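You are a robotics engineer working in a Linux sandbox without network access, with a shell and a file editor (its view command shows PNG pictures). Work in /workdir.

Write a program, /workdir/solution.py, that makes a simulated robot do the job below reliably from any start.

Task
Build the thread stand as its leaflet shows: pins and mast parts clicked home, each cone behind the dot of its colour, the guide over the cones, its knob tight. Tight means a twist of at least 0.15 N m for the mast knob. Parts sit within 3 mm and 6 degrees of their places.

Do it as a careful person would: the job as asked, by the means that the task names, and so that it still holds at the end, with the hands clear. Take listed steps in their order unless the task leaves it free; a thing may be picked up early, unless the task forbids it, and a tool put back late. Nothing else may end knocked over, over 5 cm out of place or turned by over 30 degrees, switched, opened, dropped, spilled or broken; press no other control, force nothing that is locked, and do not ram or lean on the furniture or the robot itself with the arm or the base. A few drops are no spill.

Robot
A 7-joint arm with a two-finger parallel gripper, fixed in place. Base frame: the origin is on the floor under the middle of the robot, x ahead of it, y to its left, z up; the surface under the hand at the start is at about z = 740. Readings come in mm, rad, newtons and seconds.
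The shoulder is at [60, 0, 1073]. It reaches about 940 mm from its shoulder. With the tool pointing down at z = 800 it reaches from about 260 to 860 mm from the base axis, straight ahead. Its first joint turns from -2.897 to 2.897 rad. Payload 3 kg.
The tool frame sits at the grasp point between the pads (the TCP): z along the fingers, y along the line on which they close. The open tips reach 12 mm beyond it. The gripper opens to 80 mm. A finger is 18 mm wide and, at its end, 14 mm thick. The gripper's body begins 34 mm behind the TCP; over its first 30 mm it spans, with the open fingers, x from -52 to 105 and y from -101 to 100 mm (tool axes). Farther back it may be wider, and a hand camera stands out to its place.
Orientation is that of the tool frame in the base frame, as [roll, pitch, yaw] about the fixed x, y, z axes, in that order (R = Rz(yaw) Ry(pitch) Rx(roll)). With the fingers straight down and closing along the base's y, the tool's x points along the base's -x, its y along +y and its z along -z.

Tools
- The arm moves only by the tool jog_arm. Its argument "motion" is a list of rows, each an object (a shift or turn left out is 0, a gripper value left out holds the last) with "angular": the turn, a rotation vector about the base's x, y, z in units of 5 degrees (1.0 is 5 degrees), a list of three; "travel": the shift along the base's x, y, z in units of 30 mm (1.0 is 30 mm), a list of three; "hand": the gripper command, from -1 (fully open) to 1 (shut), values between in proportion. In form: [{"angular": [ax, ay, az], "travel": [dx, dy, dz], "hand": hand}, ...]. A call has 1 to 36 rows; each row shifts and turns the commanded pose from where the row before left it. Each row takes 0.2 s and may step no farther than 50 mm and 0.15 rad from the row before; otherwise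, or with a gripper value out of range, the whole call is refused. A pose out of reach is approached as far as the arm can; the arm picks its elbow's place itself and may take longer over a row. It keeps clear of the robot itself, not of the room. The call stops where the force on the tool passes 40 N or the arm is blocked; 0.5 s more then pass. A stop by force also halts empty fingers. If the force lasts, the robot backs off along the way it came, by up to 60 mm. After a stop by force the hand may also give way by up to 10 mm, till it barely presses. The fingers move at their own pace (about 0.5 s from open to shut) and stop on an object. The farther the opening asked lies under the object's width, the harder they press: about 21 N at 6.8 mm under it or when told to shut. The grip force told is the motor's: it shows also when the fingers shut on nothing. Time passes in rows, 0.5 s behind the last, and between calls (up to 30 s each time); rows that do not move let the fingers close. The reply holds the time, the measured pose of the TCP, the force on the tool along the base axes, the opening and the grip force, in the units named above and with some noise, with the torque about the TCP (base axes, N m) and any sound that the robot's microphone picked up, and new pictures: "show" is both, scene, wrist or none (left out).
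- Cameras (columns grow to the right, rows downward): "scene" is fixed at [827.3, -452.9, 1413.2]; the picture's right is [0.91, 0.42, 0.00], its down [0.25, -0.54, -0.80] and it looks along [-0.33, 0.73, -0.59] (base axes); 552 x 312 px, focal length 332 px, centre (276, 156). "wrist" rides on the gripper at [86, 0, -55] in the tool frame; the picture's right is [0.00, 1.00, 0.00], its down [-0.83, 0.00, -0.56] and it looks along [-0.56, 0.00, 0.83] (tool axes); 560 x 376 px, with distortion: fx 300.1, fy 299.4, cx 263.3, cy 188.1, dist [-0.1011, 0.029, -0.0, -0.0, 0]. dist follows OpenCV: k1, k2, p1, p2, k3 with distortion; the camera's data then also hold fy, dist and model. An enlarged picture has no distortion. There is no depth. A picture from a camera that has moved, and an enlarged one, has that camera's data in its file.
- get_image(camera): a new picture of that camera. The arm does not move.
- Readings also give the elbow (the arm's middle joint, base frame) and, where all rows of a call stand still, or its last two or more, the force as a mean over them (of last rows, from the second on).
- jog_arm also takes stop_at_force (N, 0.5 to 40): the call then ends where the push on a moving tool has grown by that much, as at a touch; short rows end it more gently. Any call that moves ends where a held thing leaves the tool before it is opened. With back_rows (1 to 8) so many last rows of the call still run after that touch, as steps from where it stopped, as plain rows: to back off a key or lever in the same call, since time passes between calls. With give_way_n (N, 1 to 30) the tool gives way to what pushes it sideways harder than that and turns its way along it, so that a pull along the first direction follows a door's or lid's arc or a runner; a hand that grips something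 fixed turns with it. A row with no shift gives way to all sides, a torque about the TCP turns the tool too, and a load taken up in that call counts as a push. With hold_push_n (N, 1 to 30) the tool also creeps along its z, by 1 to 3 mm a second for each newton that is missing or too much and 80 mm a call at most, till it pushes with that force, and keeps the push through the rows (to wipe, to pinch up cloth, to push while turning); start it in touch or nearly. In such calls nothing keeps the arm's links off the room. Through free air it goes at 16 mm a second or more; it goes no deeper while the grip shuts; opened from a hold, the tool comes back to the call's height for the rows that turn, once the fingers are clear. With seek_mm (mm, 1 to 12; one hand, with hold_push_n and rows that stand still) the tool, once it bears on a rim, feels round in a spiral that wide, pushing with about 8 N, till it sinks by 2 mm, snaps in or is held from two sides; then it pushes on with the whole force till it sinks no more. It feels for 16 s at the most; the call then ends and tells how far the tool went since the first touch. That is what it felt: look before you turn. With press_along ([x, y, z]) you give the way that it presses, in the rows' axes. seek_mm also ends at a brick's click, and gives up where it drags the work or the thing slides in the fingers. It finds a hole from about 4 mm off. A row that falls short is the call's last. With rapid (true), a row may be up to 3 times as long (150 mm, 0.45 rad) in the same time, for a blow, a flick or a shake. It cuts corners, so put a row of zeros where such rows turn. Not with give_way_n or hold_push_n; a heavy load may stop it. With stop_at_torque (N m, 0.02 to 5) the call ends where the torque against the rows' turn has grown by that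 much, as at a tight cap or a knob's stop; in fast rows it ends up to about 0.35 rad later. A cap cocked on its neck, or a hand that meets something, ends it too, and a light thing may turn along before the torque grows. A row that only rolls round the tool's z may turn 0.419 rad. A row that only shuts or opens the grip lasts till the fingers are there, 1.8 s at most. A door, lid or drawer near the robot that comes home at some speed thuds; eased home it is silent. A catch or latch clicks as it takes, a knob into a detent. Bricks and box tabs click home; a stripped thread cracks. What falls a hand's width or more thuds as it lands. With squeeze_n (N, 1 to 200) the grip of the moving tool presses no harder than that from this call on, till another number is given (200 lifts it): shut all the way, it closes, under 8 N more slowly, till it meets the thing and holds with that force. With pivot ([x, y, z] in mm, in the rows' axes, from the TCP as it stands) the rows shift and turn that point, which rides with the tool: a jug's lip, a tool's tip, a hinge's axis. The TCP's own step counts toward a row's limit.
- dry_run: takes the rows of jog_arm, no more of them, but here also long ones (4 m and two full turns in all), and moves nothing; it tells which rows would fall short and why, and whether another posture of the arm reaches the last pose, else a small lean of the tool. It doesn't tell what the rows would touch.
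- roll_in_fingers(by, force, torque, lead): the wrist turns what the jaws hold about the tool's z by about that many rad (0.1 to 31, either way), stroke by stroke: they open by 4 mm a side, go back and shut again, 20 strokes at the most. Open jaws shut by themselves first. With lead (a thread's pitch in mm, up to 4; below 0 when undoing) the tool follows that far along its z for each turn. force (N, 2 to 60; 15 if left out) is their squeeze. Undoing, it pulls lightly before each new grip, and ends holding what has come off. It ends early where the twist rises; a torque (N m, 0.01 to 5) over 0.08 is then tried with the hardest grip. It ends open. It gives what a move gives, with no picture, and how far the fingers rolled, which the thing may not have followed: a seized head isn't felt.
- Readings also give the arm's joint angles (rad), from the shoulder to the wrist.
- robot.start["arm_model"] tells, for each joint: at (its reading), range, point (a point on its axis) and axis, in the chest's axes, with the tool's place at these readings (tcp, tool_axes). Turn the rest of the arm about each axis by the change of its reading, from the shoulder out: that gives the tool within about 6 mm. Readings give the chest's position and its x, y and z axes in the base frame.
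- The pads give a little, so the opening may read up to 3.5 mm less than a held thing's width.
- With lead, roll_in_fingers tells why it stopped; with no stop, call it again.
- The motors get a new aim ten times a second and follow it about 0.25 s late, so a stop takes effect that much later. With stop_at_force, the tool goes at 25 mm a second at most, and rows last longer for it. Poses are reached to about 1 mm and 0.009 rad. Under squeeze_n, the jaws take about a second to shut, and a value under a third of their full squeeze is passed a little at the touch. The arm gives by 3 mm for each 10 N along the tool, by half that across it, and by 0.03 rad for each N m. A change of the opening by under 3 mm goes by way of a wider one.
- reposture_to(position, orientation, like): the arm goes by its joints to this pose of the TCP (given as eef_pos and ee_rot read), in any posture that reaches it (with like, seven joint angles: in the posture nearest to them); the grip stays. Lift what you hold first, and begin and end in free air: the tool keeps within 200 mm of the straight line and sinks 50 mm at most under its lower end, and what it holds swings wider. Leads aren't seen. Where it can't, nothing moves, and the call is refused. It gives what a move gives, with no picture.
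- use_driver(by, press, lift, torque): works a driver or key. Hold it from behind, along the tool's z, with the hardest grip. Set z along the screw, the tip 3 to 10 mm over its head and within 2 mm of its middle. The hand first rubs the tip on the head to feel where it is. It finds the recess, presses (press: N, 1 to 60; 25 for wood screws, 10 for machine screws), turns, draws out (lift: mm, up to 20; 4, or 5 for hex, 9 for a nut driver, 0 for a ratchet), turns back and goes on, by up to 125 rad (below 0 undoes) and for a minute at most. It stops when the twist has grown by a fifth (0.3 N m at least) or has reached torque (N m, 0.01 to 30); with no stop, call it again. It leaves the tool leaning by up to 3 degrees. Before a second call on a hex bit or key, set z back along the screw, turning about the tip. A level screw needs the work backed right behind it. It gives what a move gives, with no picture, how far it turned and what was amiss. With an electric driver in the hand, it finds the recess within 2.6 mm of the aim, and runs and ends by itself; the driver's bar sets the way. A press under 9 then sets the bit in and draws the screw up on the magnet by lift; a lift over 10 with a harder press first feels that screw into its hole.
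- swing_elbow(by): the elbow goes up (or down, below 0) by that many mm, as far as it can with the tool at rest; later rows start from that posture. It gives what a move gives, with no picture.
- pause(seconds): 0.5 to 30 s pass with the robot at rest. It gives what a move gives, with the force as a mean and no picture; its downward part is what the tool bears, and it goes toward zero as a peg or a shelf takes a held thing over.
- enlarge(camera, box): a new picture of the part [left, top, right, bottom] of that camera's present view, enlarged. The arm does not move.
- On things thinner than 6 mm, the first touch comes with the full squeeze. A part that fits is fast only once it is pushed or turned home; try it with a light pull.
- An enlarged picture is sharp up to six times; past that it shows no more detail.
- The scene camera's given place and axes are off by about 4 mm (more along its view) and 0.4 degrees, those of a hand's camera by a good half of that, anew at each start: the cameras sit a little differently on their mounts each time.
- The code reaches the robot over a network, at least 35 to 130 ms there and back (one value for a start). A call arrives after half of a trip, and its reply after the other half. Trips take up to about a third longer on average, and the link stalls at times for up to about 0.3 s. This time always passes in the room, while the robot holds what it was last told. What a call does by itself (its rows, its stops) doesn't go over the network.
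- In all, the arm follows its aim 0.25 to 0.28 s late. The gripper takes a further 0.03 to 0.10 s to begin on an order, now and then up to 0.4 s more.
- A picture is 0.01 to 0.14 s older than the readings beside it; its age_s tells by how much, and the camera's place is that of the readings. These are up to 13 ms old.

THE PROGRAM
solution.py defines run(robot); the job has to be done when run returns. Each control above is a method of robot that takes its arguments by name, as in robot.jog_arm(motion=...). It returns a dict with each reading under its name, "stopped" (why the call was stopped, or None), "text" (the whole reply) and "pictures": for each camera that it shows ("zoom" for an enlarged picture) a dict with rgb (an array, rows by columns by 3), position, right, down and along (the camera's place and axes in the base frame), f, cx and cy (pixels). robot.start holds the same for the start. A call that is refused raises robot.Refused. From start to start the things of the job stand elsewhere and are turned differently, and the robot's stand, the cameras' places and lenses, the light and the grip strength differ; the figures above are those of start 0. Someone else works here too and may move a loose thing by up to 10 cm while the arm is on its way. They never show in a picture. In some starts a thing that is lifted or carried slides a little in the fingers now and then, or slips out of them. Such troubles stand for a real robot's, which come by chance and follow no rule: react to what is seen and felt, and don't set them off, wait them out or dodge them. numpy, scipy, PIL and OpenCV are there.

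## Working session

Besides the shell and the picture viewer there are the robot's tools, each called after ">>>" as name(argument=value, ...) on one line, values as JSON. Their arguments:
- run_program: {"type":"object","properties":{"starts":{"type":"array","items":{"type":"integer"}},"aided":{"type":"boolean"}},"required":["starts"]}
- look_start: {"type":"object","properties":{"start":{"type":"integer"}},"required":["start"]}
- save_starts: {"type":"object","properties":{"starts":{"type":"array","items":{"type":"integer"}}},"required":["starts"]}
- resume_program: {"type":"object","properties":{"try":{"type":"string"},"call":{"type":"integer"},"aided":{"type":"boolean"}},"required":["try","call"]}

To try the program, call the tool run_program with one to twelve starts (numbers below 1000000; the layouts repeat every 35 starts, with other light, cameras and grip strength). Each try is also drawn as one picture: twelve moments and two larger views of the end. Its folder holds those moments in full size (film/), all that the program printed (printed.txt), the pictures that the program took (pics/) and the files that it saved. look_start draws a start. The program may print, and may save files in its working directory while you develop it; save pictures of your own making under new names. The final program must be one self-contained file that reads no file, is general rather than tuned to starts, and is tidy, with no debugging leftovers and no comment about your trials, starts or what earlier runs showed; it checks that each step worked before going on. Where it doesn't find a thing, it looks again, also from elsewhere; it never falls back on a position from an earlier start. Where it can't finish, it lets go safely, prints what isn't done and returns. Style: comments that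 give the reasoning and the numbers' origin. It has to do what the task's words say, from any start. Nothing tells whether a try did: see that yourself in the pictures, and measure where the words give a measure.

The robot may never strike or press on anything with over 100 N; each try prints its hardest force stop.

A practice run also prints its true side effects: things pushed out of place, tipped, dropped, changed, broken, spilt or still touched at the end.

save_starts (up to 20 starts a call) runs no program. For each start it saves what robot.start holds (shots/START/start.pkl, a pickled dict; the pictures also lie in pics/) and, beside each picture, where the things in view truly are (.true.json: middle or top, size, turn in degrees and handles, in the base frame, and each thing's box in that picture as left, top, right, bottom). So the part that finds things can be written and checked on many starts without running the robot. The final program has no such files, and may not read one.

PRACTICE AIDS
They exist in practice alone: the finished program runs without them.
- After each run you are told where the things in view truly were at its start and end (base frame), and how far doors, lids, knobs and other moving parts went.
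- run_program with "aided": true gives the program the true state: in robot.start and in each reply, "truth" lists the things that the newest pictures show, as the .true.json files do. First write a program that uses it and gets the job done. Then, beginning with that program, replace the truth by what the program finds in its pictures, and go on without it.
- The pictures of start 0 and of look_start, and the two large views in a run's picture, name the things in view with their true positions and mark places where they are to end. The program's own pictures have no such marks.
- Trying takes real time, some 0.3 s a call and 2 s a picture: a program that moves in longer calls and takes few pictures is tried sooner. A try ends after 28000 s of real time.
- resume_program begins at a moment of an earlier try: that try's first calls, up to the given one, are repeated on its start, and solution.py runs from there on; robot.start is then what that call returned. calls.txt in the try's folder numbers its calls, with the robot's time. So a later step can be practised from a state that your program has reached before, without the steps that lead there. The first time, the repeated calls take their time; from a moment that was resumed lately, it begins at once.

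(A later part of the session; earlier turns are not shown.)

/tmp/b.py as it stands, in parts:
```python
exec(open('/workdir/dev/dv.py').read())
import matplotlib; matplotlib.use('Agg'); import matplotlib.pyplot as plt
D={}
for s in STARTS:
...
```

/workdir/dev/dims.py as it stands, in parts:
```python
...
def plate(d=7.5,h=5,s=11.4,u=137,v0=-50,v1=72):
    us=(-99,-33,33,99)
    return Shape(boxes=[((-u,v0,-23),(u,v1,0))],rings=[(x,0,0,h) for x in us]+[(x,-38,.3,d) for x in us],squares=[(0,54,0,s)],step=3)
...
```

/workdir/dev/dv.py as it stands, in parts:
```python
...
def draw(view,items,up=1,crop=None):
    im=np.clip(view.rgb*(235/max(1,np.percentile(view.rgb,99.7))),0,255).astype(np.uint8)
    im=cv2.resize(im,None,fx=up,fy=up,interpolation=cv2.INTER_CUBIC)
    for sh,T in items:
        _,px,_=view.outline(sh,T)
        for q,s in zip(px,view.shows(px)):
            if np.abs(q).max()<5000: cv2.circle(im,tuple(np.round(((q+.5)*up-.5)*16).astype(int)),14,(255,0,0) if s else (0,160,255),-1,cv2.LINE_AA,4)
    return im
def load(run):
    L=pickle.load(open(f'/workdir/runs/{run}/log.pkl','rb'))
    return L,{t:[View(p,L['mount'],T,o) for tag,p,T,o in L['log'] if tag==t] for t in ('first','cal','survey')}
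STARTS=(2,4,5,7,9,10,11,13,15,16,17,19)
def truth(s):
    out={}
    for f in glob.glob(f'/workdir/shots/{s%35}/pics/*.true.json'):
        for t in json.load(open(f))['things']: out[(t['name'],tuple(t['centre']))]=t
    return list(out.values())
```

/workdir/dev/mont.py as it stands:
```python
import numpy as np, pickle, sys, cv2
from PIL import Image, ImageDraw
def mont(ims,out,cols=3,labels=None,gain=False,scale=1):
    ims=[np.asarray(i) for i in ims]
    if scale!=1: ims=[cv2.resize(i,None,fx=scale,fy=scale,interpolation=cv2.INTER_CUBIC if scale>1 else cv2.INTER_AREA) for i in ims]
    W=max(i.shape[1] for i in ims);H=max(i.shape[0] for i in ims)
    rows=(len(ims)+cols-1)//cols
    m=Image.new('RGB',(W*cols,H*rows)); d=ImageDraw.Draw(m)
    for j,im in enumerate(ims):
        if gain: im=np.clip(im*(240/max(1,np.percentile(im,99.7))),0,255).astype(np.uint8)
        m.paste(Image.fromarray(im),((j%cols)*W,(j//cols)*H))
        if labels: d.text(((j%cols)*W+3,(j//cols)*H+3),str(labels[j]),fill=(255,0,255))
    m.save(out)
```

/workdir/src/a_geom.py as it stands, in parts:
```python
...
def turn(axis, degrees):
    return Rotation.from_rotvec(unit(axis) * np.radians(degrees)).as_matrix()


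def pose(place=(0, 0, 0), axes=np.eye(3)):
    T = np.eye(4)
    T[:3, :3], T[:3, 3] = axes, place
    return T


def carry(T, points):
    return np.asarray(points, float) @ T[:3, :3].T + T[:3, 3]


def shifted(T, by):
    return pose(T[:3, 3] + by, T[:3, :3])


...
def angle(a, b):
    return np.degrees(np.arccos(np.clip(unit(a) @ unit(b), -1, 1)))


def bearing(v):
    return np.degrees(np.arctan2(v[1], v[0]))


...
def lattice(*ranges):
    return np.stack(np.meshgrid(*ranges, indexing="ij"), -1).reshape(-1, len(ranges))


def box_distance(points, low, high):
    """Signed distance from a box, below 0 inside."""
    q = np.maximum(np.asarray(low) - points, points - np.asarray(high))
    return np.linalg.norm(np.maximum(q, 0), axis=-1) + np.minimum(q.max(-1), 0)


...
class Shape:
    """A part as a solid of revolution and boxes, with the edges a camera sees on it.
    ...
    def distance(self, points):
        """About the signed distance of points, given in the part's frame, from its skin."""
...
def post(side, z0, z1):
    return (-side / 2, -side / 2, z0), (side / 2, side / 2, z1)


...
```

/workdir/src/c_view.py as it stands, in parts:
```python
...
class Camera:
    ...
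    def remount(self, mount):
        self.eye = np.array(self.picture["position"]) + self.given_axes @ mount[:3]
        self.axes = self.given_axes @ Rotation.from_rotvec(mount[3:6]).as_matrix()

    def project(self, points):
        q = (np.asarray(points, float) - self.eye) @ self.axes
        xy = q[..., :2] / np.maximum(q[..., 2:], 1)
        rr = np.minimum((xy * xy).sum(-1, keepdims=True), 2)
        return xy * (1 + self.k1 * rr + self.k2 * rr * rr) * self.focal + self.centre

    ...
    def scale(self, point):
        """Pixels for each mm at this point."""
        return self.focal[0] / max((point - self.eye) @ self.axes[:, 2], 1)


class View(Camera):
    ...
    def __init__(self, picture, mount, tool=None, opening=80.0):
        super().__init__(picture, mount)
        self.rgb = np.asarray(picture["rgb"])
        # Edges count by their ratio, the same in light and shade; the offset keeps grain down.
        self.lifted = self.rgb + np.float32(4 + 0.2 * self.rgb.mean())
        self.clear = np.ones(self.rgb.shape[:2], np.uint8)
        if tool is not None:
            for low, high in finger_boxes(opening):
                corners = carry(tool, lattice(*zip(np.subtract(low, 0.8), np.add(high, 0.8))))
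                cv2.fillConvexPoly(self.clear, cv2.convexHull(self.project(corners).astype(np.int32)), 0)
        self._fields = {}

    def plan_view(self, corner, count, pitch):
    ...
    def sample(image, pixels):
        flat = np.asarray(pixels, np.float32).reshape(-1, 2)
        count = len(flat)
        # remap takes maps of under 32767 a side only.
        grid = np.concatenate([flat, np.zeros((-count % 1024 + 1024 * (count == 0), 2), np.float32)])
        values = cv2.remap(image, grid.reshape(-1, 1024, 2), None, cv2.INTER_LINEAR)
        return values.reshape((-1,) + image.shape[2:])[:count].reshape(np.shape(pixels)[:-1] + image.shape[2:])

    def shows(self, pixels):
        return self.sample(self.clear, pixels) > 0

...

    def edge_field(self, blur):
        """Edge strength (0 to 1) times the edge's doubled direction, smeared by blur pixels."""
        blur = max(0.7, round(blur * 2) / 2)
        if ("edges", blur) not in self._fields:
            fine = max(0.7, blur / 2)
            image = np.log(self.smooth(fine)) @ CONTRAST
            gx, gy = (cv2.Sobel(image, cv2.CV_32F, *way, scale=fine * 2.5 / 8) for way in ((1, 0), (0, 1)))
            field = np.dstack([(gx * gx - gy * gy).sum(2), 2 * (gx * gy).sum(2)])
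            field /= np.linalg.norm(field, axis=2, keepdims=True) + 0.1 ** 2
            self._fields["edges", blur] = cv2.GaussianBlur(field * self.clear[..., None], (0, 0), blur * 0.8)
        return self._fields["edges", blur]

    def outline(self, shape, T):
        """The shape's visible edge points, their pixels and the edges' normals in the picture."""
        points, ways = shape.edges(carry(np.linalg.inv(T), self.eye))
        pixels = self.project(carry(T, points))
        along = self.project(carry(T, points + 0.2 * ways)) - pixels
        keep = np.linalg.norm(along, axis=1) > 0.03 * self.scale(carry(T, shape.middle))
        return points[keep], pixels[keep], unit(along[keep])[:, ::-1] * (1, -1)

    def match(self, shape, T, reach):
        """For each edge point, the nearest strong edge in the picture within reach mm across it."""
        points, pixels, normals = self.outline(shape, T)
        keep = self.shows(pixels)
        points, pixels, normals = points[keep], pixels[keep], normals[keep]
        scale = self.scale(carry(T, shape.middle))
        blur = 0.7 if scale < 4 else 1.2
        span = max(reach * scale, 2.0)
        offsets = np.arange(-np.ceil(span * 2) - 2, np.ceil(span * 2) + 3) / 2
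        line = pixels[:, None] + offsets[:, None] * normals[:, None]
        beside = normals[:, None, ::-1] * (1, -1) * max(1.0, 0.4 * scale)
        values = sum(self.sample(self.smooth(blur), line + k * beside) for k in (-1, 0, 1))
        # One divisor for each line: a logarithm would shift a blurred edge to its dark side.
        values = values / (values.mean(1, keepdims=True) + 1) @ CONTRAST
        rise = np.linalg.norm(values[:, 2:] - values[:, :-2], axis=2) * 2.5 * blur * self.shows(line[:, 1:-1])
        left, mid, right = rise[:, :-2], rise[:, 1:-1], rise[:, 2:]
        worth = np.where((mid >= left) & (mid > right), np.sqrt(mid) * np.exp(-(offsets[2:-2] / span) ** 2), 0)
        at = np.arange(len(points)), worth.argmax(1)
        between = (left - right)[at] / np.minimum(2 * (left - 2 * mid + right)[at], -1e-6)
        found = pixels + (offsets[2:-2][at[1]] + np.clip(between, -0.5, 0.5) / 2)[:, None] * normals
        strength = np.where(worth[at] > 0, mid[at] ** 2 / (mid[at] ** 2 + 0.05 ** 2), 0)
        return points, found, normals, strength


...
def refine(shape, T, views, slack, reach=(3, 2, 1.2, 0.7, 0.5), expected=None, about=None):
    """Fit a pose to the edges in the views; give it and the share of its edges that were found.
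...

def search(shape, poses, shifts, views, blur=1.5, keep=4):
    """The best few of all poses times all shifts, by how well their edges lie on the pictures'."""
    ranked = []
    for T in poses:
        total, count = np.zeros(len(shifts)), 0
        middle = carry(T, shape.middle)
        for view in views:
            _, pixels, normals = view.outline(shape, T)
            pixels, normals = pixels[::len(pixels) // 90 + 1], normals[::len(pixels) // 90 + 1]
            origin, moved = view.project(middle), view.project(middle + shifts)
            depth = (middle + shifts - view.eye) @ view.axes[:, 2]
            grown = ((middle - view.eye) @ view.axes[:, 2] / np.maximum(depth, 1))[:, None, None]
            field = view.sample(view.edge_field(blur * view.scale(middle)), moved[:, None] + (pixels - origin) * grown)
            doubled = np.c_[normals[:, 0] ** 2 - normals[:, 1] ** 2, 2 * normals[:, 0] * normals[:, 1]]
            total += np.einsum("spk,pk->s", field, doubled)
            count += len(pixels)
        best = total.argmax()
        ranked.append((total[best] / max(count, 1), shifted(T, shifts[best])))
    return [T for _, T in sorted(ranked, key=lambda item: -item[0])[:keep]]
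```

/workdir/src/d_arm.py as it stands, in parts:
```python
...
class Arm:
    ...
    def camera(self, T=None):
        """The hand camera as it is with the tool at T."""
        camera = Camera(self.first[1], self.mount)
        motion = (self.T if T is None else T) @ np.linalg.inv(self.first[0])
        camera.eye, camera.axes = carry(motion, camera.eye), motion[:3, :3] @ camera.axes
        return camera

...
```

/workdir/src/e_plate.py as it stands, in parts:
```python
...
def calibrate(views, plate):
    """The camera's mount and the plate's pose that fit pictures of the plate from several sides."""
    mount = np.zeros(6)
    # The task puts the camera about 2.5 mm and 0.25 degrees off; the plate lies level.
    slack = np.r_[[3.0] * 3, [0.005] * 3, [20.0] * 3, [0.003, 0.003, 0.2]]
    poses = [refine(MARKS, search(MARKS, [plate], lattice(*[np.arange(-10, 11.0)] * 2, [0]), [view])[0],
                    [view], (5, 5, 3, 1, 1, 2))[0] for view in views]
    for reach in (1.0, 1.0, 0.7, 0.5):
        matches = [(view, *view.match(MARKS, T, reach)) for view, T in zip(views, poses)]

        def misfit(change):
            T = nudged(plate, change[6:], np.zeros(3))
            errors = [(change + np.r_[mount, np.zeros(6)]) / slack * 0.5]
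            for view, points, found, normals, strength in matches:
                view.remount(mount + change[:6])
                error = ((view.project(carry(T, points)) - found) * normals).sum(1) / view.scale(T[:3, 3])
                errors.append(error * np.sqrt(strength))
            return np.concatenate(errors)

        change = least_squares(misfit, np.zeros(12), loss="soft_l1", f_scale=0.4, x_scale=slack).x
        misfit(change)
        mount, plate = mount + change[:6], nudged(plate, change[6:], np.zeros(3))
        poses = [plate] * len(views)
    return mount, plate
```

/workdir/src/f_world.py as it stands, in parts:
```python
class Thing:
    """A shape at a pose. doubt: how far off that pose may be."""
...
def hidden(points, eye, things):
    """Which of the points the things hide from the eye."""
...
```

View /workdir/pics/a.png

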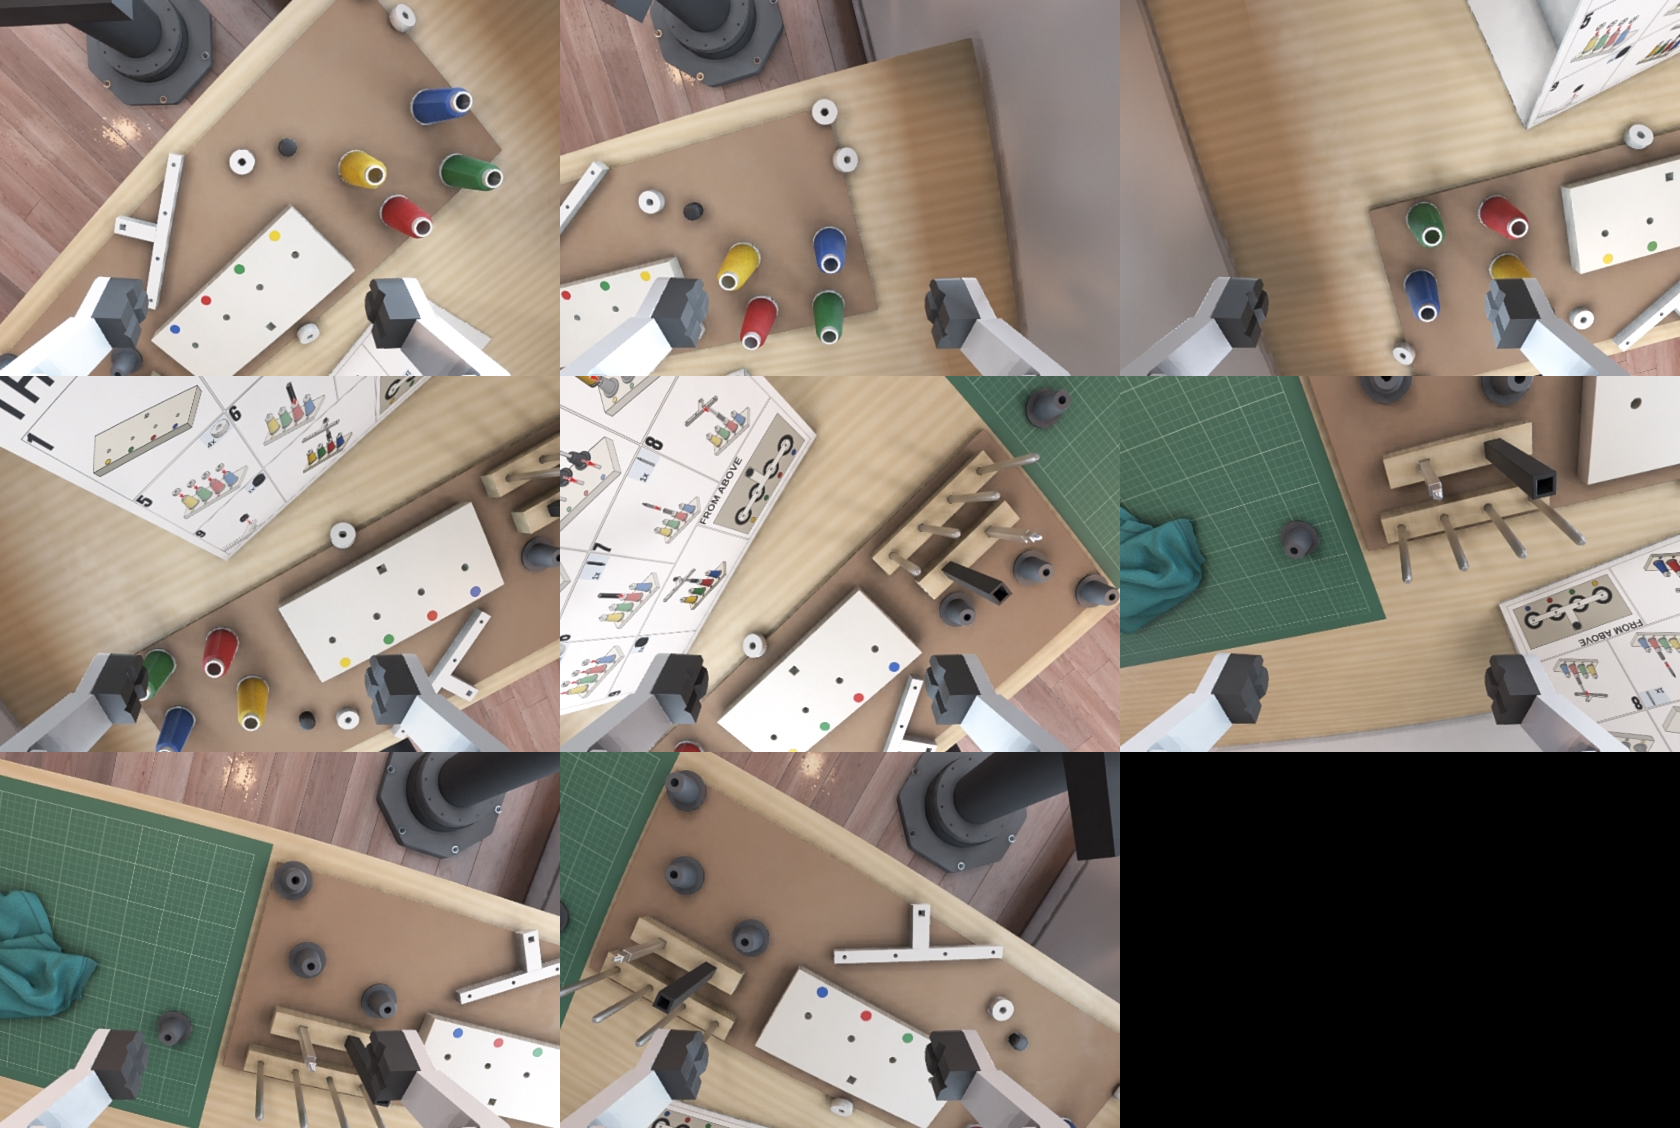

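```bash
cd /workdir; python3 - <<'E'
s=open('/tmp/b.py').read()
s=s.replace("import matplotlib; matplotlib.use('Agg'); import matplotlib.pyplot as plt\n","")
s=s[:s.index("fig,ax")]+'''
C=dict(holder=(0,0,0),cap=(255,0,255),yellow=(230,200,0),green=(0,255,0),red=(255,0,0),blue=(0,0,255),knob=(130,130,130),mast=(0,0,120),pin=(0,220,220),board=(140,70,20),wood=(255,150,0),mat=(0,110,0))
im=np.full((700,1400,3),255,np.uint8)
for k in np.arange(-3,3.1,.5):
    for o in (0,700): cv2.line(im,(int(o+300+k*170),0),(int(o+300+k*170),700),(200,200,200) if k else (0,0,0)) if abs(k)<2 else 0
    cv2.line(im,(0,int(350-k*170)),(700,int(350-k*170)),(200,200,200) if k else (0,0,0)); cv2.line(im,(700,int(100-k*200)),(1400,int(100-k*200)),(200,200,200) if k else (0,0,0))
print()
for n,d in D.items():
    d=np.vstack(d); print(n,np.percentile(d,[10,50,90],axis=0).T.ravel())
    for l,a,b in d:
        cv2.circle(im,(int(300+a*170),int(350-b*170)),1,C[n],-1); cv2.circle(im,(int(1000+a*170),int(100-l*200)),1,C[n],-1)
mont([im],'pics/a.png',1)
'''
open('/tmp/b.py','w').write(s)
E
python3 /tmp/b.py
```

```text
2 [216.48 199.47 179.19] 4 [232.24 231.08 219.14] 5 [161.16 166.1  165.15] 7 [226.6  220.52 207.7 ] 9 [202.84 193.09 177.6 ] 10 [225.89 220.27 213.65] 11 [237.39 229.51 215.06] 13 [226.69 221.64 206.69] 15 [223.82 221.87 223.42] 16 [226.64 212.58 190.33] 17 [234.77 230.6  226.92] 19 [212.28 219.49 213.  ] 
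holder [-1.44 -1.02 -0.75 -0.17 -0.07  0.04 -0.07 -0.04 -0.02]
yellow [-0.93 -0.71 -0.52  1.16  1.26  1.43  0.81  0.94  1.03]
cap [-0.15  0.    0.09 -0.08 -0.05 -0.   -0.02 -0.02 -0.  ]
green [-1.27 -1.11 -0.88 -0.22 -0.11 -0.04  0.8   0.99  1.06]
red [-1.23 -1.09 -0.5   0.22  1.02  1.15 -1.09 -1.04 -0.22]
blue [-1.28 -1.04 -0.81 -1.02 -0.89 -0.78 -0.2  -0.18 -0.16]
pin [-0.88 -0.75 -0.61  0.15  0.28  0.36  0.    0.04  0.07]
board [-1.14 -0.64 -0.41  0.14  0.3   0.41 -0.05 -0.02 -0.  ]
wood [-0.47 -0.29 -0.08  0.18  0.23  0.31  0.04  0.07  0.09]
mat [-0.97 -0.79 -0.61 -0.19 -0.12 -0.05  0.37  0.46  0.53]
mast [-1.73 -1.61 -1.3  -0.05  0.16  0.19 -0.03 -0.02  0.01]
```

View /workdir/pics/a.png

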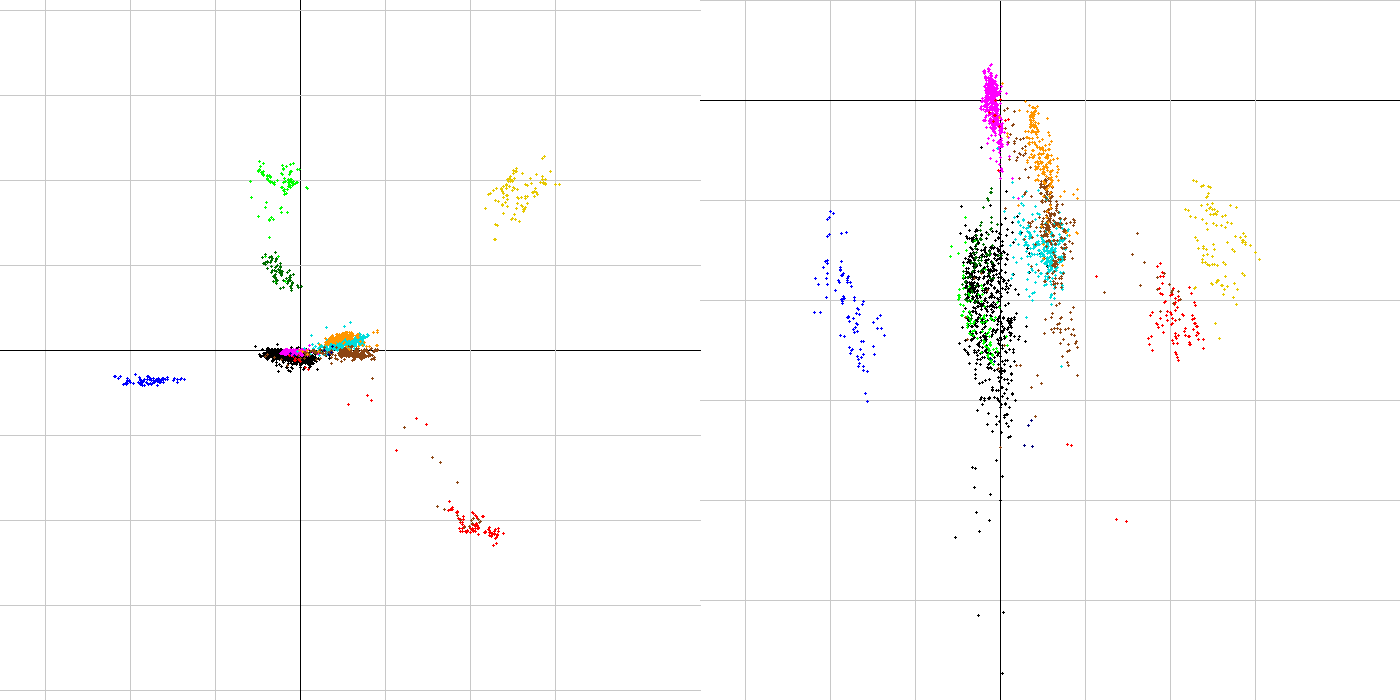

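```bash
cd /workdir; cat > src/b_parts.py <<'E'
# The kit, as measured with the hand camera. Heights count from the bench, which the task puts at 740.
BENCH = 740.0
BOARD_TOP = BENCH + 9
PLATE_TOP = BOARD_TOP + 23.2
PIN_PLACES = (-99, -33, 33, 99)  # along the plate; its frame lies in its top, in the middle of the pin row
DOT_ROW, MAST_ROW = -38, 54      # in front of and behind the pin row

BOARD = Shape(boxes=[((-400, -150, -9), (400, 150, 0))], step=10)
LEAFLET = Shape(boxes=[((-212, 0, 0), (212, 3, 299))], step=8)
LEAFLET_LEAN = 30
PLATE = Shape(boxes=[((-140, -50, -23.2), (140, 74, 0))], step=3)
# Dots and holes place the plate better than its rim, which blurs into its side.
MARKS = Shape(boxes=PLATE.boxes, edged=False, squares=[(0, MAST_ROW, 0, 10.9)], step=1.5,
              rings=[(x, y, z, r) for x in PIN_PLACES for y, z, r in ((0, 0, 4.85), (DOT_ROW, 0.6, 7.25))])


class Part(Shape):
    """A kind of part.

    paint: its colour class (steel has none: it mirrors the bench); sides: in how many turns it fits,
    0 for any; grip: where the fingers take it; width: their opening there; lies: its tilts when toppled.
    """

    def __init__(self, name, count, paint, sides, grip, width, lies, **geometry):
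        super().__init__(**geometry)
        self.name, self.count, self.paint, self.sides = name, count, paint, sides
        self.grip, self.width, self.lies = np.array(grip, float), width, lies
        inside = lattice(*[np.linspace(a, b, int((b - a) / 2) + 2) for a, b in zip(self.low, self.high)])
        inside = inside[self.distance(inside) < -3.5]
        self.core = inside[np.linspace(0, len(inside) - 1, 40).astype(int)]


PIN = Part("pin", 4, None, 0, (0, 0, 111), 8.7, [90],
           profile=[(0, 3.8), (0.8, 4.5), (117.5, 4.5), (123, 2.3)], rings=[(0, 0, 0.8, 4.5), (0, 0, 123, 2.3)])
HOLDER = Part("cone holder", 4, "dark", 0, (0, 0, 22), 29.8, [112, 180],
              profile=[(0, 24.9), (3.7, 24.9), (3.71, 16.4), (34, 12.7)],
              rings=[(0, 0, 0, 24.9), (0, 0, 3.7, 24.9), (0, 0, 3.71, 16.4), (0, 0, 34, 12.7), (0, 0, 34, 4.9)])
CONE = Part("cone", 4, "thread", 0, (0, 0, 61), 34.8, [96, 180], step=2.5,
            profile=[(0, 23), (6, 22.4), (65, 16.2), (69, 11), (75, 11)],
            rings=[(0, 0, 0, 23), (0, 0, 6, 22.4), (0, 0, 69, 11), (0, 0, 75, 11), (0, 0, 75, 8.3)])
CAP = Part("cap", 4, "white", 0, (0, 0, 13.5), 30.0, [90],
           profile=[(0, 15.8), (12, 15.8)], rings=[(0, 0, z, r) for z in (0, 12) for r in (15.8, 5.2)])
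MAST = Part("black mast", 1, "dark", 4, (0, 0, 119), 16.8, [90], step=3,
            boxes=[post(10, 0, 18), post(16.7, 18, 134)], squares=[(0, 0, 134, 10.9)])
EXTENSION = Part("mast extension", 1, None, 4, (0, 0, 87), 9.4, [90], profile=[(106, 2.5), (113, 2.5), (114, 1.8)],
                 boxes=[post(10, 0, 94), post(8, 94, 105)], rings=[(0, 0, 114, 1.8)])
# The guide's frame lies under its square hole; the bar is MAST_ROW in front of it, over the pins.
GUIDE = Part("guide", 1, "white", 1, (0, -9, 13.5), 21.4, [], step=3,
             boxes=[((-112, -62, 0), (112, -46, 14)), ((-11, -46, 0), (11, 11, 14))],
             rings=[(x, -MAST_ROW, z, 2.5) for x in PIN_PLACES for z in (0, 14)],
             squares=[(0, 0, z, 8.6) for z in (0, 14)])
KNOB = Part("knob", 1, "dark", 0, (0, 0, 14), 23.0, [90, 180], step=1.5,
            profile=[(0, 11.6), (15, 11.6), (18, 10)], rings=[(0, 0, 0, 11.6), (0, 0, 17, 10.8)])
PARTS = GUIDE, CONE, MAST, HOLDER, CAP, KNOB, PIN, EXTENSION   # those easiest to tell come first


E
python3 - <<'E'
s=open('src/c_view.py').read()
# search with exact projection
a=s.index("def search(")
s=s[:a]+'''def search(shape, poses, shifts, views, blur=1.5, keep=4):
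    """The best few of all poses times all shifts, as (score, pose): by their edges, and their colour if any."""
    ranked = []
    for T in poses:
        edges, fill, seen = np.zeros((3, len(shifts)))
        middle = carry(T, shape.middle)
        for view in views:
            points, _, normals = view.outline(shape, T)
            every = len(points) // 70 + 1
            pixels = view.project(carry(T, points[::every]) + shifts[:, None])
            shown = view.shows(pixels).mean(1) if len(points) else 0
            if np.max(shown) < 0.3:
                continue
            nx, ny = normals[::every].T
            field = view.sample(view.edge_field(blur * view.scale(middle)), pixels)
            edges += np.einsum("spk,pk->s", field, np.c_[nx * nx - ny * ny, 2 * nx * ny]) / len(nx)
            seen += shown
            if getattr(shape, "paint", None):
                fill += view.sample(view.paint(shape.paint), view.project(carry(T, shape.core) + shifts[:, None])).mean(1)
        # What two views agree on counts for more than what one shows.
        score = edges / (seen + 0.4) * (fill / np.maximum(seen, 0.3) if getattr(shape, "paint", None) else 1)
        ranked.append((score.max(), shifted(T, shifts[score.argmax()])))
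    return sorted(ranked, key=lambda item: -item[0])[:keep]


'''
s=s.replace('''        self._fields = {}
''','''        self.white = None    # the plate's colour in this camera
        self.screen = []     # things that may hide what is looked for
        self._fields = {}
''')
s=s.replace('''    def edge_field(self''','''    def tone(self, colours):
        """Against the plate's white, as logarithms: brightness, red over blue, green over both."""
        r, g, b = np.moveaxis(np.log((colours + 3.0) / (self.white + 3.0)), -1, 0)
        return (r + g + b) / 3, r - b, 2 * g - r - b

    def paint(self, name):
        """How well each pixel fits a colour class, 0 to 1.

        The limits lie between the parts and what is around them: wood and board are redder
        than white by 0.17 to 0.45, the mat is greener by 0.5, and thread is off by 0.8 or more.
        """
        if name not in self._fields:
            light, red, green = self.tone(cv2.GaussianBlur(self.rgb.astype(np.float32), (0, 0), 0.8))
            if name == "thread":
                margins = [(np.hypot(red, green) - 0.68) / 2]
            elif name == "white":
                margins = [(light + 0.5) / 2, 0.11 - red, red + 0.3, 0.2 - np.abs(green)]
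            else:
                margins = [(-0.45 - light) / 2, np.interp(light, (-1.6, -1.1), (0.32, 0.14)) - red, red + 0.45,
                           0.22 - np.abs(green)]
            self._fields[name] = (np.clip(0.5 + np.min(margins, 0) / 0.08, 0, 1) * self.clear).astype(np.float32)
        return self._fields[name]

    def edge_field(self''')
s=s.replace('''        keep = self.shows(pixels)
''','''        keep = self.shows(pixels) & ~hidden(carry(T, points), self.eye, self.screen)
''')
open('src/c_view.py','w').write(s)
s=open('src/e_plate.py').read()
s=s.replace("[view])[0],\n","[view])[0][1],\n")
s+='''

def colours(points, views):
    """The middle colour at these points over all views that show them."""
    seen = [view.sample(view.rgb, view.project(points))[view.shows(view.project(points))] for view in views]
    return np.median(np.vstack(seen), 0)


def find_board(plate, views):
    """The board lies under the plate, square to it."""
    guess = shifted(plate, Z * (BOARD_TOP - plate[2, 3]))
    shifts = lattice(np.arange(-240, 241, 4.0), np.arange(-80, 101, 4.0), [0]) @ plate[:3, :3].T
    return refine(BOARD, search(BOARD, [guess], shifts, views, blur=3)[0][1], views, (5, 5, 0.1, 0.01, 0.01, 1),
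                  reach=(4, 3, 2))


def find_leaflet(plate, views):
    """The leaflet stands behind the plate and faces it."""
    poses = [pose(carry(plate, (0, 200, BENCH + 1 - plate[2, 3])), plate[:3, :3] @ turn(Z, yaw) @ turn(X, -LEAFLET_LEAN))
             for yaw in np.arange(-24, 25, 2)]
    shifts = lattice(np.arange(-180, 181, 6.0), np.arange(-90, 121, 6.0), [0]) @ plate[:3, :3].T
    return max((refine(LEAFLET, T, views, (9, 9, 0.5, 0.5, 0.5, 3), reach=(6, 4, 3, 2))
                for _, T in search(LEAFLET, poses, shifts, views, blur=4, keep=3)), key=lambda fit: fit[1])


'''
open('src/e_plate.py','w').write(s)
E
cat >> dev/dv.py <<'E'
def prep(s,run='011'):
    L,V=load(f'{run}_start{s}'); P=L['plate']
    extra=[v for v in V['survey']+V['first'] if v.shows(v.project(carry(P,MARKS.creases[:,:3]))).mean()>.8]
    m,P=calibrate(V['cal']+extra,P)
    views=V['survey']+V['first']
    white=colours(carry(P,lattice(np.arange(-120,121,20),[25],[0])),views)
    for v in views+V['cal']: v.remount(m); v.white=white
    return P,views,V['cal']
E
cat > /tmp/b.py <<'E'
exec(open('/workdir/dev/dv.py').read())
ims=[]
for s in STARTS:
    P,views,cal=prep(s); I=np.linalg.inv(P)
    t=time.time(); B,qb=find_board(P,views); t1=time.time(); F,qf=find_leaflet(P,views)
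    print(s,(I@B)[:3,3],round(bearing((I@B)[:3,0]),2),round(qb,2),(I@F)[:3,3],round(bearing((I@F)[:3,0]),1),round(angle(F[:3,2],Z),1),round(qf,2),round(t1-t,1),round(time.time()-t1,1))
    ims.append(draw(views[4],[(BOARD,B),(LEAFLET,F)]))
mont(ims,'pics/a.png',4,scale=.75)
E
python3 /tmp/b.py
```

```text
Traceback (most recent call last):
  File "/tmp/b.py", line 1, in <module>
    exec(open('/workdir/dev/dv.py').read())
    ~~~~^^^^^^^^^^^^^^^^^^^^^^^^^^^^^^^^^^^
  File "<string>", line 3, in <module>
  File "/workdir/src/b_parts.py", line 33, in <module>
    PIN = Part("pin", 4, None, 0, (0, 0, 111), 8.7, [90],
  File "/workdir/src/b_parts.py", line 30, in __init__
    self.core = inside[np.linspace(0, len(inside) - 1, 40).astype(int)]
                ~~~~~~^^^^^^^^^^^^^^^^^^^^^^^^^^^^^^^^^^^^^^^^^^^^^^^^^
IndexError: index 0 is out of bounds for axis 0 with size 0
```

View /workdir/pics/a.png

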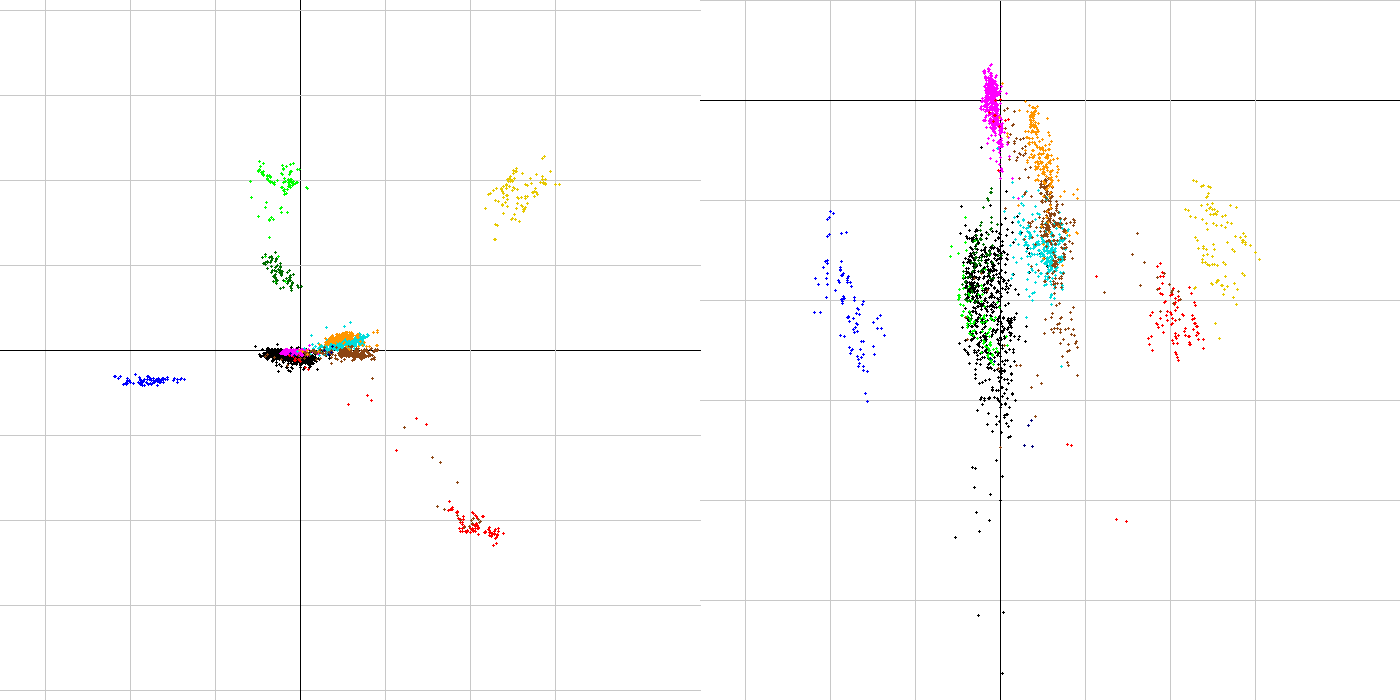

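```bash
cd /workdir; sed -i '1a import os\nif os.path.exists("/workdir/pics/a.png"): os.remove("/workdir/pics/a.png")' dev/dv.py; sed -i 's/inside\[self.distance(inside) < -3.5\]/inside[self.distance(inside) < -3]/' src/b_parts.py; python3 /tmp/b.py
```

```text
2 [  0.75 -42.68 -23.26] -0.02 0.48 [-93.67 187.8  -27.42] 3.0 31.0 0.75 0.5 3.4
4 [  0.6  -42.99 -23.19] -0.02 0.49 [-90.76 181.15 -29.28] 1.5 29.8 0.69 0.5 3.0
5 [ 11.09 -42.67 -23.57] -0.05 0.47 [ 29.57 206.91 -28.56] 1.6 31.4 0.75 0.5 3.0
7 [  0.45 -43.13 -23.46] -0.03 0.48 [ 59.78 185.48 -28.63] 4.3 30.7 0.66 0.4 2.7
9 [  9.07 -43.08 -23.36] -0.03 0.48 [-115.86  148.37  -28.48] -3.8 31.1 0.71 0.4 2.9
10 [  5.38 -43.18 -23.46] 0.02 0.46 [ 75.96 133.67 -27.91] -2.7 30.2 0.69 0.5 2.8
11 [  0.35 -43.29 -23.1 ] -0.03 0.44 [-50.46 175.26 -28.86] -10.2 30.6 0.69 0.5 2.7
13 [  0.85 -42.72 -23.36] -0.09 0.49 [-27.75 200.15 -28.83] 2.4 31.8 0.73 0.4 2.7
15 [  0.53 -43.13 -23.28] 0.04 0.49 [-109.34  161.7   -28.43] -0.7 28.9 0.59 0.4 2.8
16 [  0.21 -43.25 -23.39] 0.04 0.5 [-117.55  180.33  -29.17] -4.5 30.9 0.7 0.5 3.3
17 [  5.32 -80.83 -23.23] -0.03 0.32 [ 34.82 204.36 -27.8 ] 12.6 30.7 0.67 0.5 2.9
19 [  0.29 -43.02 -23.54] -0.04 0.53 [-81.04 163.12 -28.45] 0.5 31.3 0.66 0.5 2.9
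```

View /workdir/pics/a.png

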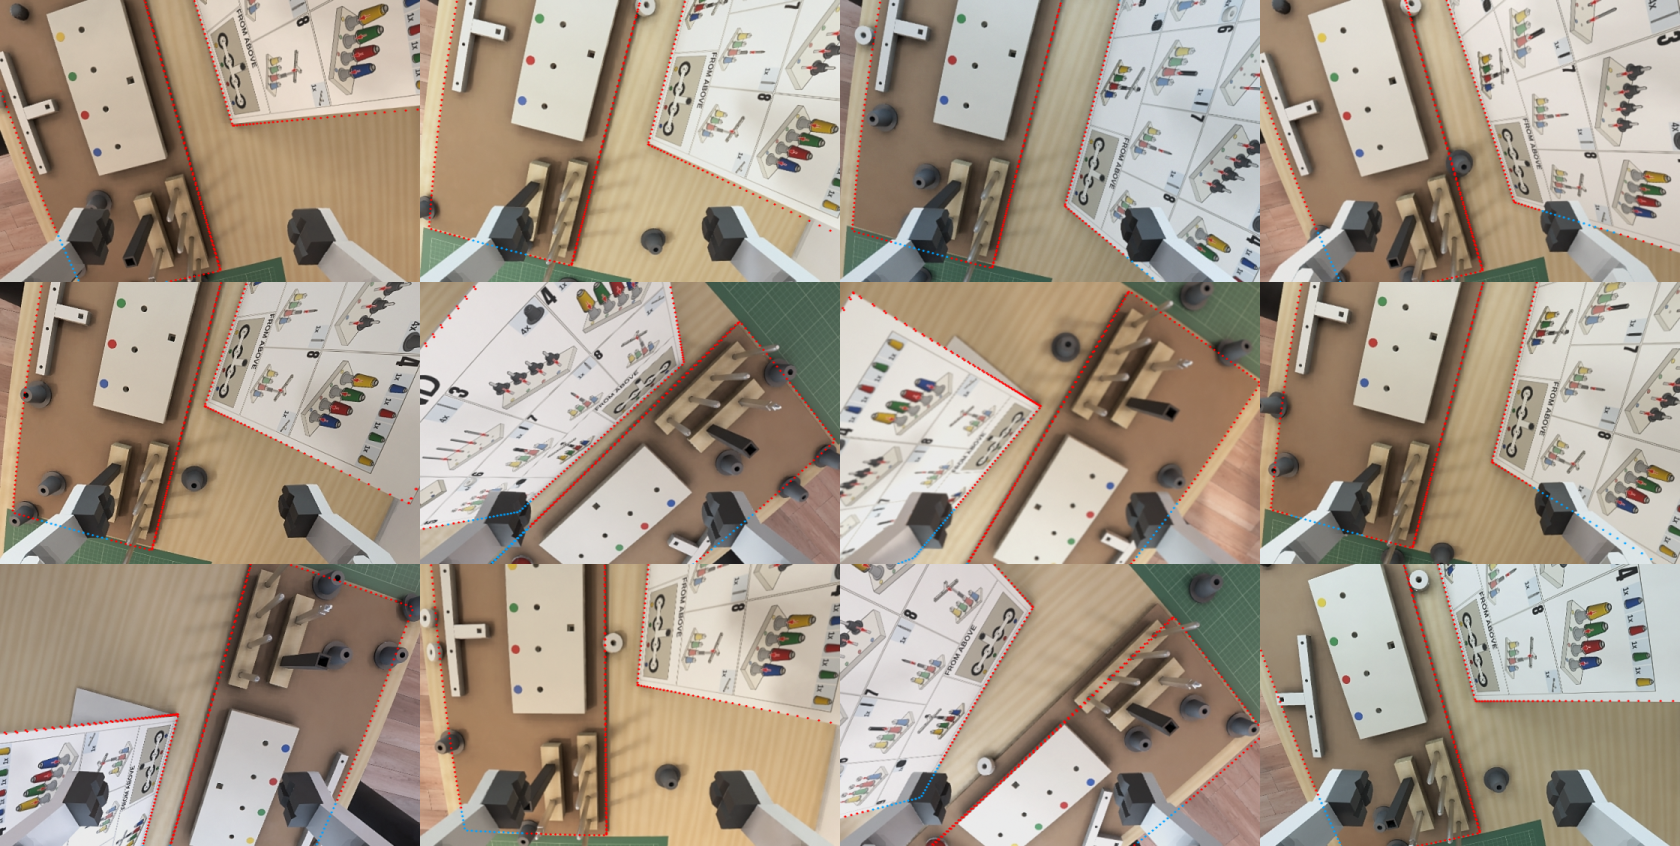

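```bash
cd /workdir; python3 - <<'E'
s=open('src/c_view.py').read()
s=s.replace('''            elif name == "white":''','''            elif name == "brown":
                margins = [0.3 * red - green - 0.055, red - 0.12]
            elif name == "white":''')
open('src/c_view.py','w').write(s)
s=open('src/e_plate.py').read()
a=s.index("def find_board"); b=s.index("def find_leaflet")
s=s[:a]+'''def find_board(plate, views):
    """The board lies under the plate and square to it, where brown inside its rim meets wood outside."""
    guess = shifted(plate, Z * (BOARD_TOP - plate[2, 3]))
    rim = BOARD.creases[BOARD.creases[:, 2] == 0]
    outward = np.sign(rim[:, :3]) * (1 - np.abs(rim[:, 3:])) * (3, 3, 0)
    shifts = lattice(np.arange(-120, 121, 3.0), np.arange(-75, 76, 3.0), [0])
    score = np.zeros(len(shifts))
    for view in views:
        inner, outer = (view.project(carry(guess, rim[:, :3] + k * outward + shifts[:, None])) for k in (-1, 1))
        brown = view.paint("brown")
        score += ((view.sample(brown, inner) - view.sample(brown, outer)) * view.shows(inner) * view.shows(outer)).sum(1)
    return refine(BOARD, guess @ pose(shifts[score.argmax()]), views, (3, 3, 0.1, 0.01, 0.01, 1), reach=(2, 2))[0]


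'''+s[b:]
s=s.replace("BENCH + 1 - plate","BENCH + 3 - plate").replace('''reach=(6, 4, 3, 2))
                for _, T in search(LEAFLET, poses, shifts, views, blur=4, keep=3)), key=lambda fit: fit[1])''','''reach=(6, 4, 3, 2))
                for _, T in search(LEAFLET, poses, shifts, views, blur=4, keep=3)), key=lambda fit: fit[1])[0]''').replace("(9, 9, 0.5, 0.5, 0.5, 3)","(9, 9, 0.1, 0.1, 0.1, 3)")
open('src/e_plate.py','w').write(s)
E
cat > src/g_find.py <<'E'
def ground(points, floors):
    """The height of what lies under the points: bench, board or plate."""
    height = np.full(points.shape[:-1], BENCH)
    for floor in floors:
        local = carry(np.linalg.inv(floor.T), points)[..., :2]
        height[box_distance(local, floor.shape.low[:2], floor.shape.high[:2]) < 0] = floor.T[2, 3]
    return height


def rests(part, plate, toppled):
    """The ways in which a part may rest, as poses with its lowest point at 0 and its middle over the origin."""
    if toppled:
        ways = [turn(Z, yaw) @ turn(X, tilt) for tilt in part.lies for yaw in range(0, 360, 10 if tilt < 180 else 360)]
    elif part is GUIDE:
        ways = [turn(Z, yaw) for yaw in range(0, 360, 5)]
    elif part in (CAP, HOLDER, KNOB):
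        # Small parts may lie half on the board's edge.
        ways = [np.eye(3)] + [turn(axis, tilt * 300 / part.high[0] / 12) for axis in (X, Y) for tilt in (-17, 17)]
    else:
        ways = [turn(Z, yaw) for yaw in range(0, 90, 30 if part.sides else 90)]
    skin = part.skin()
    ways = [plate[:3, :3] @ R for R in ways]
    return [pose(-R @ part.middle * (1, 1, 0) - Z * (skin @ R[2]).min(), R) for R in ways]


def coloured(part, T, views):
    """The share of the part's body that has its colour, over the views that show it."""
    core = carry(T, part.core)
    shares = []
    for view in views:
        pixels = view.project(core)
        pixels = pixels[view.shows(pixels) & ~hidden(core, view.eye, view.screen)]
        shares.append(view.sample(view.paint(part.paint), pixels) if part.paint else np.ones(len(pixels)))
    shares = np.concatenate(shares)
    return shares.mean() if len(shares) > 10 else 0.0


def discover(part, views, spots, floors, known, count, toppled=False):
    """Up to count parts of a kind that the views show around the spots (30 mm apart) and that aren't known yet."""
    ways = rests(part, floors[-1].T, toppled)
    cell = lattice(*[np.arange(-15, 16, 3.0)] * 2, [0])
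    found = []
    for spot in spots:
        places = spot + cell
        places[:, 2] = np.mean([ground(places + way, floors) for way in lattice((-5, 5), (-5, 5), [0])], 0)
        middles = places + carry(ways[0], part.middle)
        near = [view for view in views if view.shows(view.project(middles)).mean() > 0.5]
        if not near or min(thing.distance(middles).max() for thing in known) < 0:
            continue
        if part.paint and np.mean([view.sample(view.paint(part.paint), view.project(middles)) for view in near],
                                  0).max() < 0.6:
            continue
        middle = places[len(places) // 2]
        found += search(part, [shifted(T, middle) for T in ways], places - middle, near, keep=1)
    things = []
    for score, T in sorted(found, key=lambda item: -item[0]):
        if len(things) == count or score < 0.05:
            break
        if not any((thing.distance(carry(T, part.core)) < 0).mean() > 0.25 for thing in known + things):
            T, quality = refine(part, T, views, (4, 4, 3, 10, 10, 10), reach=(3, 2, 1.5, 1))
            things.append(Thing(part, T, 3.0))
            things[-1].dev = score, quality, coloured(part, T, views)
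    return things


E
sed -i 's/turn(axis, tilt \* 300 \/ part.high\[0\] \/ 12) for axis in (X, Y) for tilt in (-17, 17)/turn(axis, side * 380 \/ part.high[0]) for axis in (X, Y) for side in (-1, 1)/' src/g_find.py
cat > /tmp/b.py <<'E'
exec(open('/workdir/dev/dv.py').read())
for s in map(int,sys.argv[1:]):
    P,views,cal=prep(s); I=np.linalg.inv(P)
    B=find_board(P,views); F=find_leaflet(P,views)
    floors=[Thing(BOARD,B),Thing(PLATE,P)]; known=floors+[Thing(LEAFLET,F,8)]
    print('==',s,(I@B)[:3,3])
    spots=carry(P,lattice(np.arange(-540,541,30.),np.arange(-230,300,30.),[0]))
    tr=truth(s)
    for part in PARTS:
        for v in views: v.screen=list(known)
        t=time.time(); f=discover(part,views,spots,floors,known,part.count+1); known+=f[:part.count]
        line=''
        for th in f:
            d=min([(np.linalg.norm(th.middle-x['centre']),x['tilt']) for x in tr])
            line+=' | %.2f %.2f %.2f t%.0f'%(*th.dev,angle(th.T[:3,2],Z))+(' (%.1f t%d)'%d if d[0]<15 else ' @%d,%d'%tuple(carry(I,th.middle)[:2]))
        print(part.name[:6],'%.0fs'%(time.time()-t),line)
E
python3 /tmp/b.py 17 & python3 /tmp/b.py 11 > /tmp/o2; wait; cat /tmp/o2
```

```text
== 17 [  0.64 -42.93 -23.33]
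guide 200s  | 0.47 0.76 0.97 t1 (1.3 t0) | 0.17 0.26 0.75 t5 @10,-19
cone 1s  | 0.59 0.75 0.84 t0 (1.4 t0) | 0.58 0.71 0.83 t1 (1.8 t0) | 0.52 0.77 0.74 t0 (1.5 t0) | 0.50 0.81 0.63 t0 (1.8 t0)
black  1s  | 0.43 0.69 0.97 t0 @239,9 | 0.18 0.30 0.89 t0 @238,20
cone h 3s  | 0.53 0.66 0.99 t1 (1.3 t0) | 0.50 0.67 0.99 t1 (1.1 t0) | 0.49 0.62 0.99 t2 (1.5 t0) | 0.39 0.64 1.00 t1 (1.4 t0) | 0.11 0.18 1.00 t18 @-488,-242
cap 5s  | 0.58 0.78 0.88 t0 (1.3 t0) | 0.50 0.75 0.91 t31 (1.4 t30) | 0.47 0.72 0.91 t28 (1.8 t28) | 0.44 0.79 0.85 t2 (1.2 t0) | 0.13 0.15 0.97 t10 @124,-36
knob 2s  | 0.57 0.58 1.00 t6 @-189,-106 | 0.15 0.28 1.00 t9 @-484,-240
pin 3s  | 0.32 0.59 1.00 t0 @350,75 | 0.32 0.69 1.00 t0 (1.4 t0) | 0.29 0.62 1.00 t2 (2.4 t0) | 0.28 0.60 1.00 t0 (1.5 t0) | 0.25 0.40 1.00 t1 @-393,-175
mast e 16s  | 0.24 0.36 1.00 t1 (6.3 t0) | 0.23 0.17 1.00 t3 @-210,-23Traceback (most recent call last):
  File "/tmp/b.py", line 1, in <module>
    exec(open('/workdir/dev/dv.py').read())
    ~~~~^^^^^^^^^^^^^^^^^^^^^^^^^^^^^^^^^^^
  File "<string>", line 3, in <module>
FileNotFoundError: [Errno 2] No such file or directory: '/workdir/pics/a.png'
```

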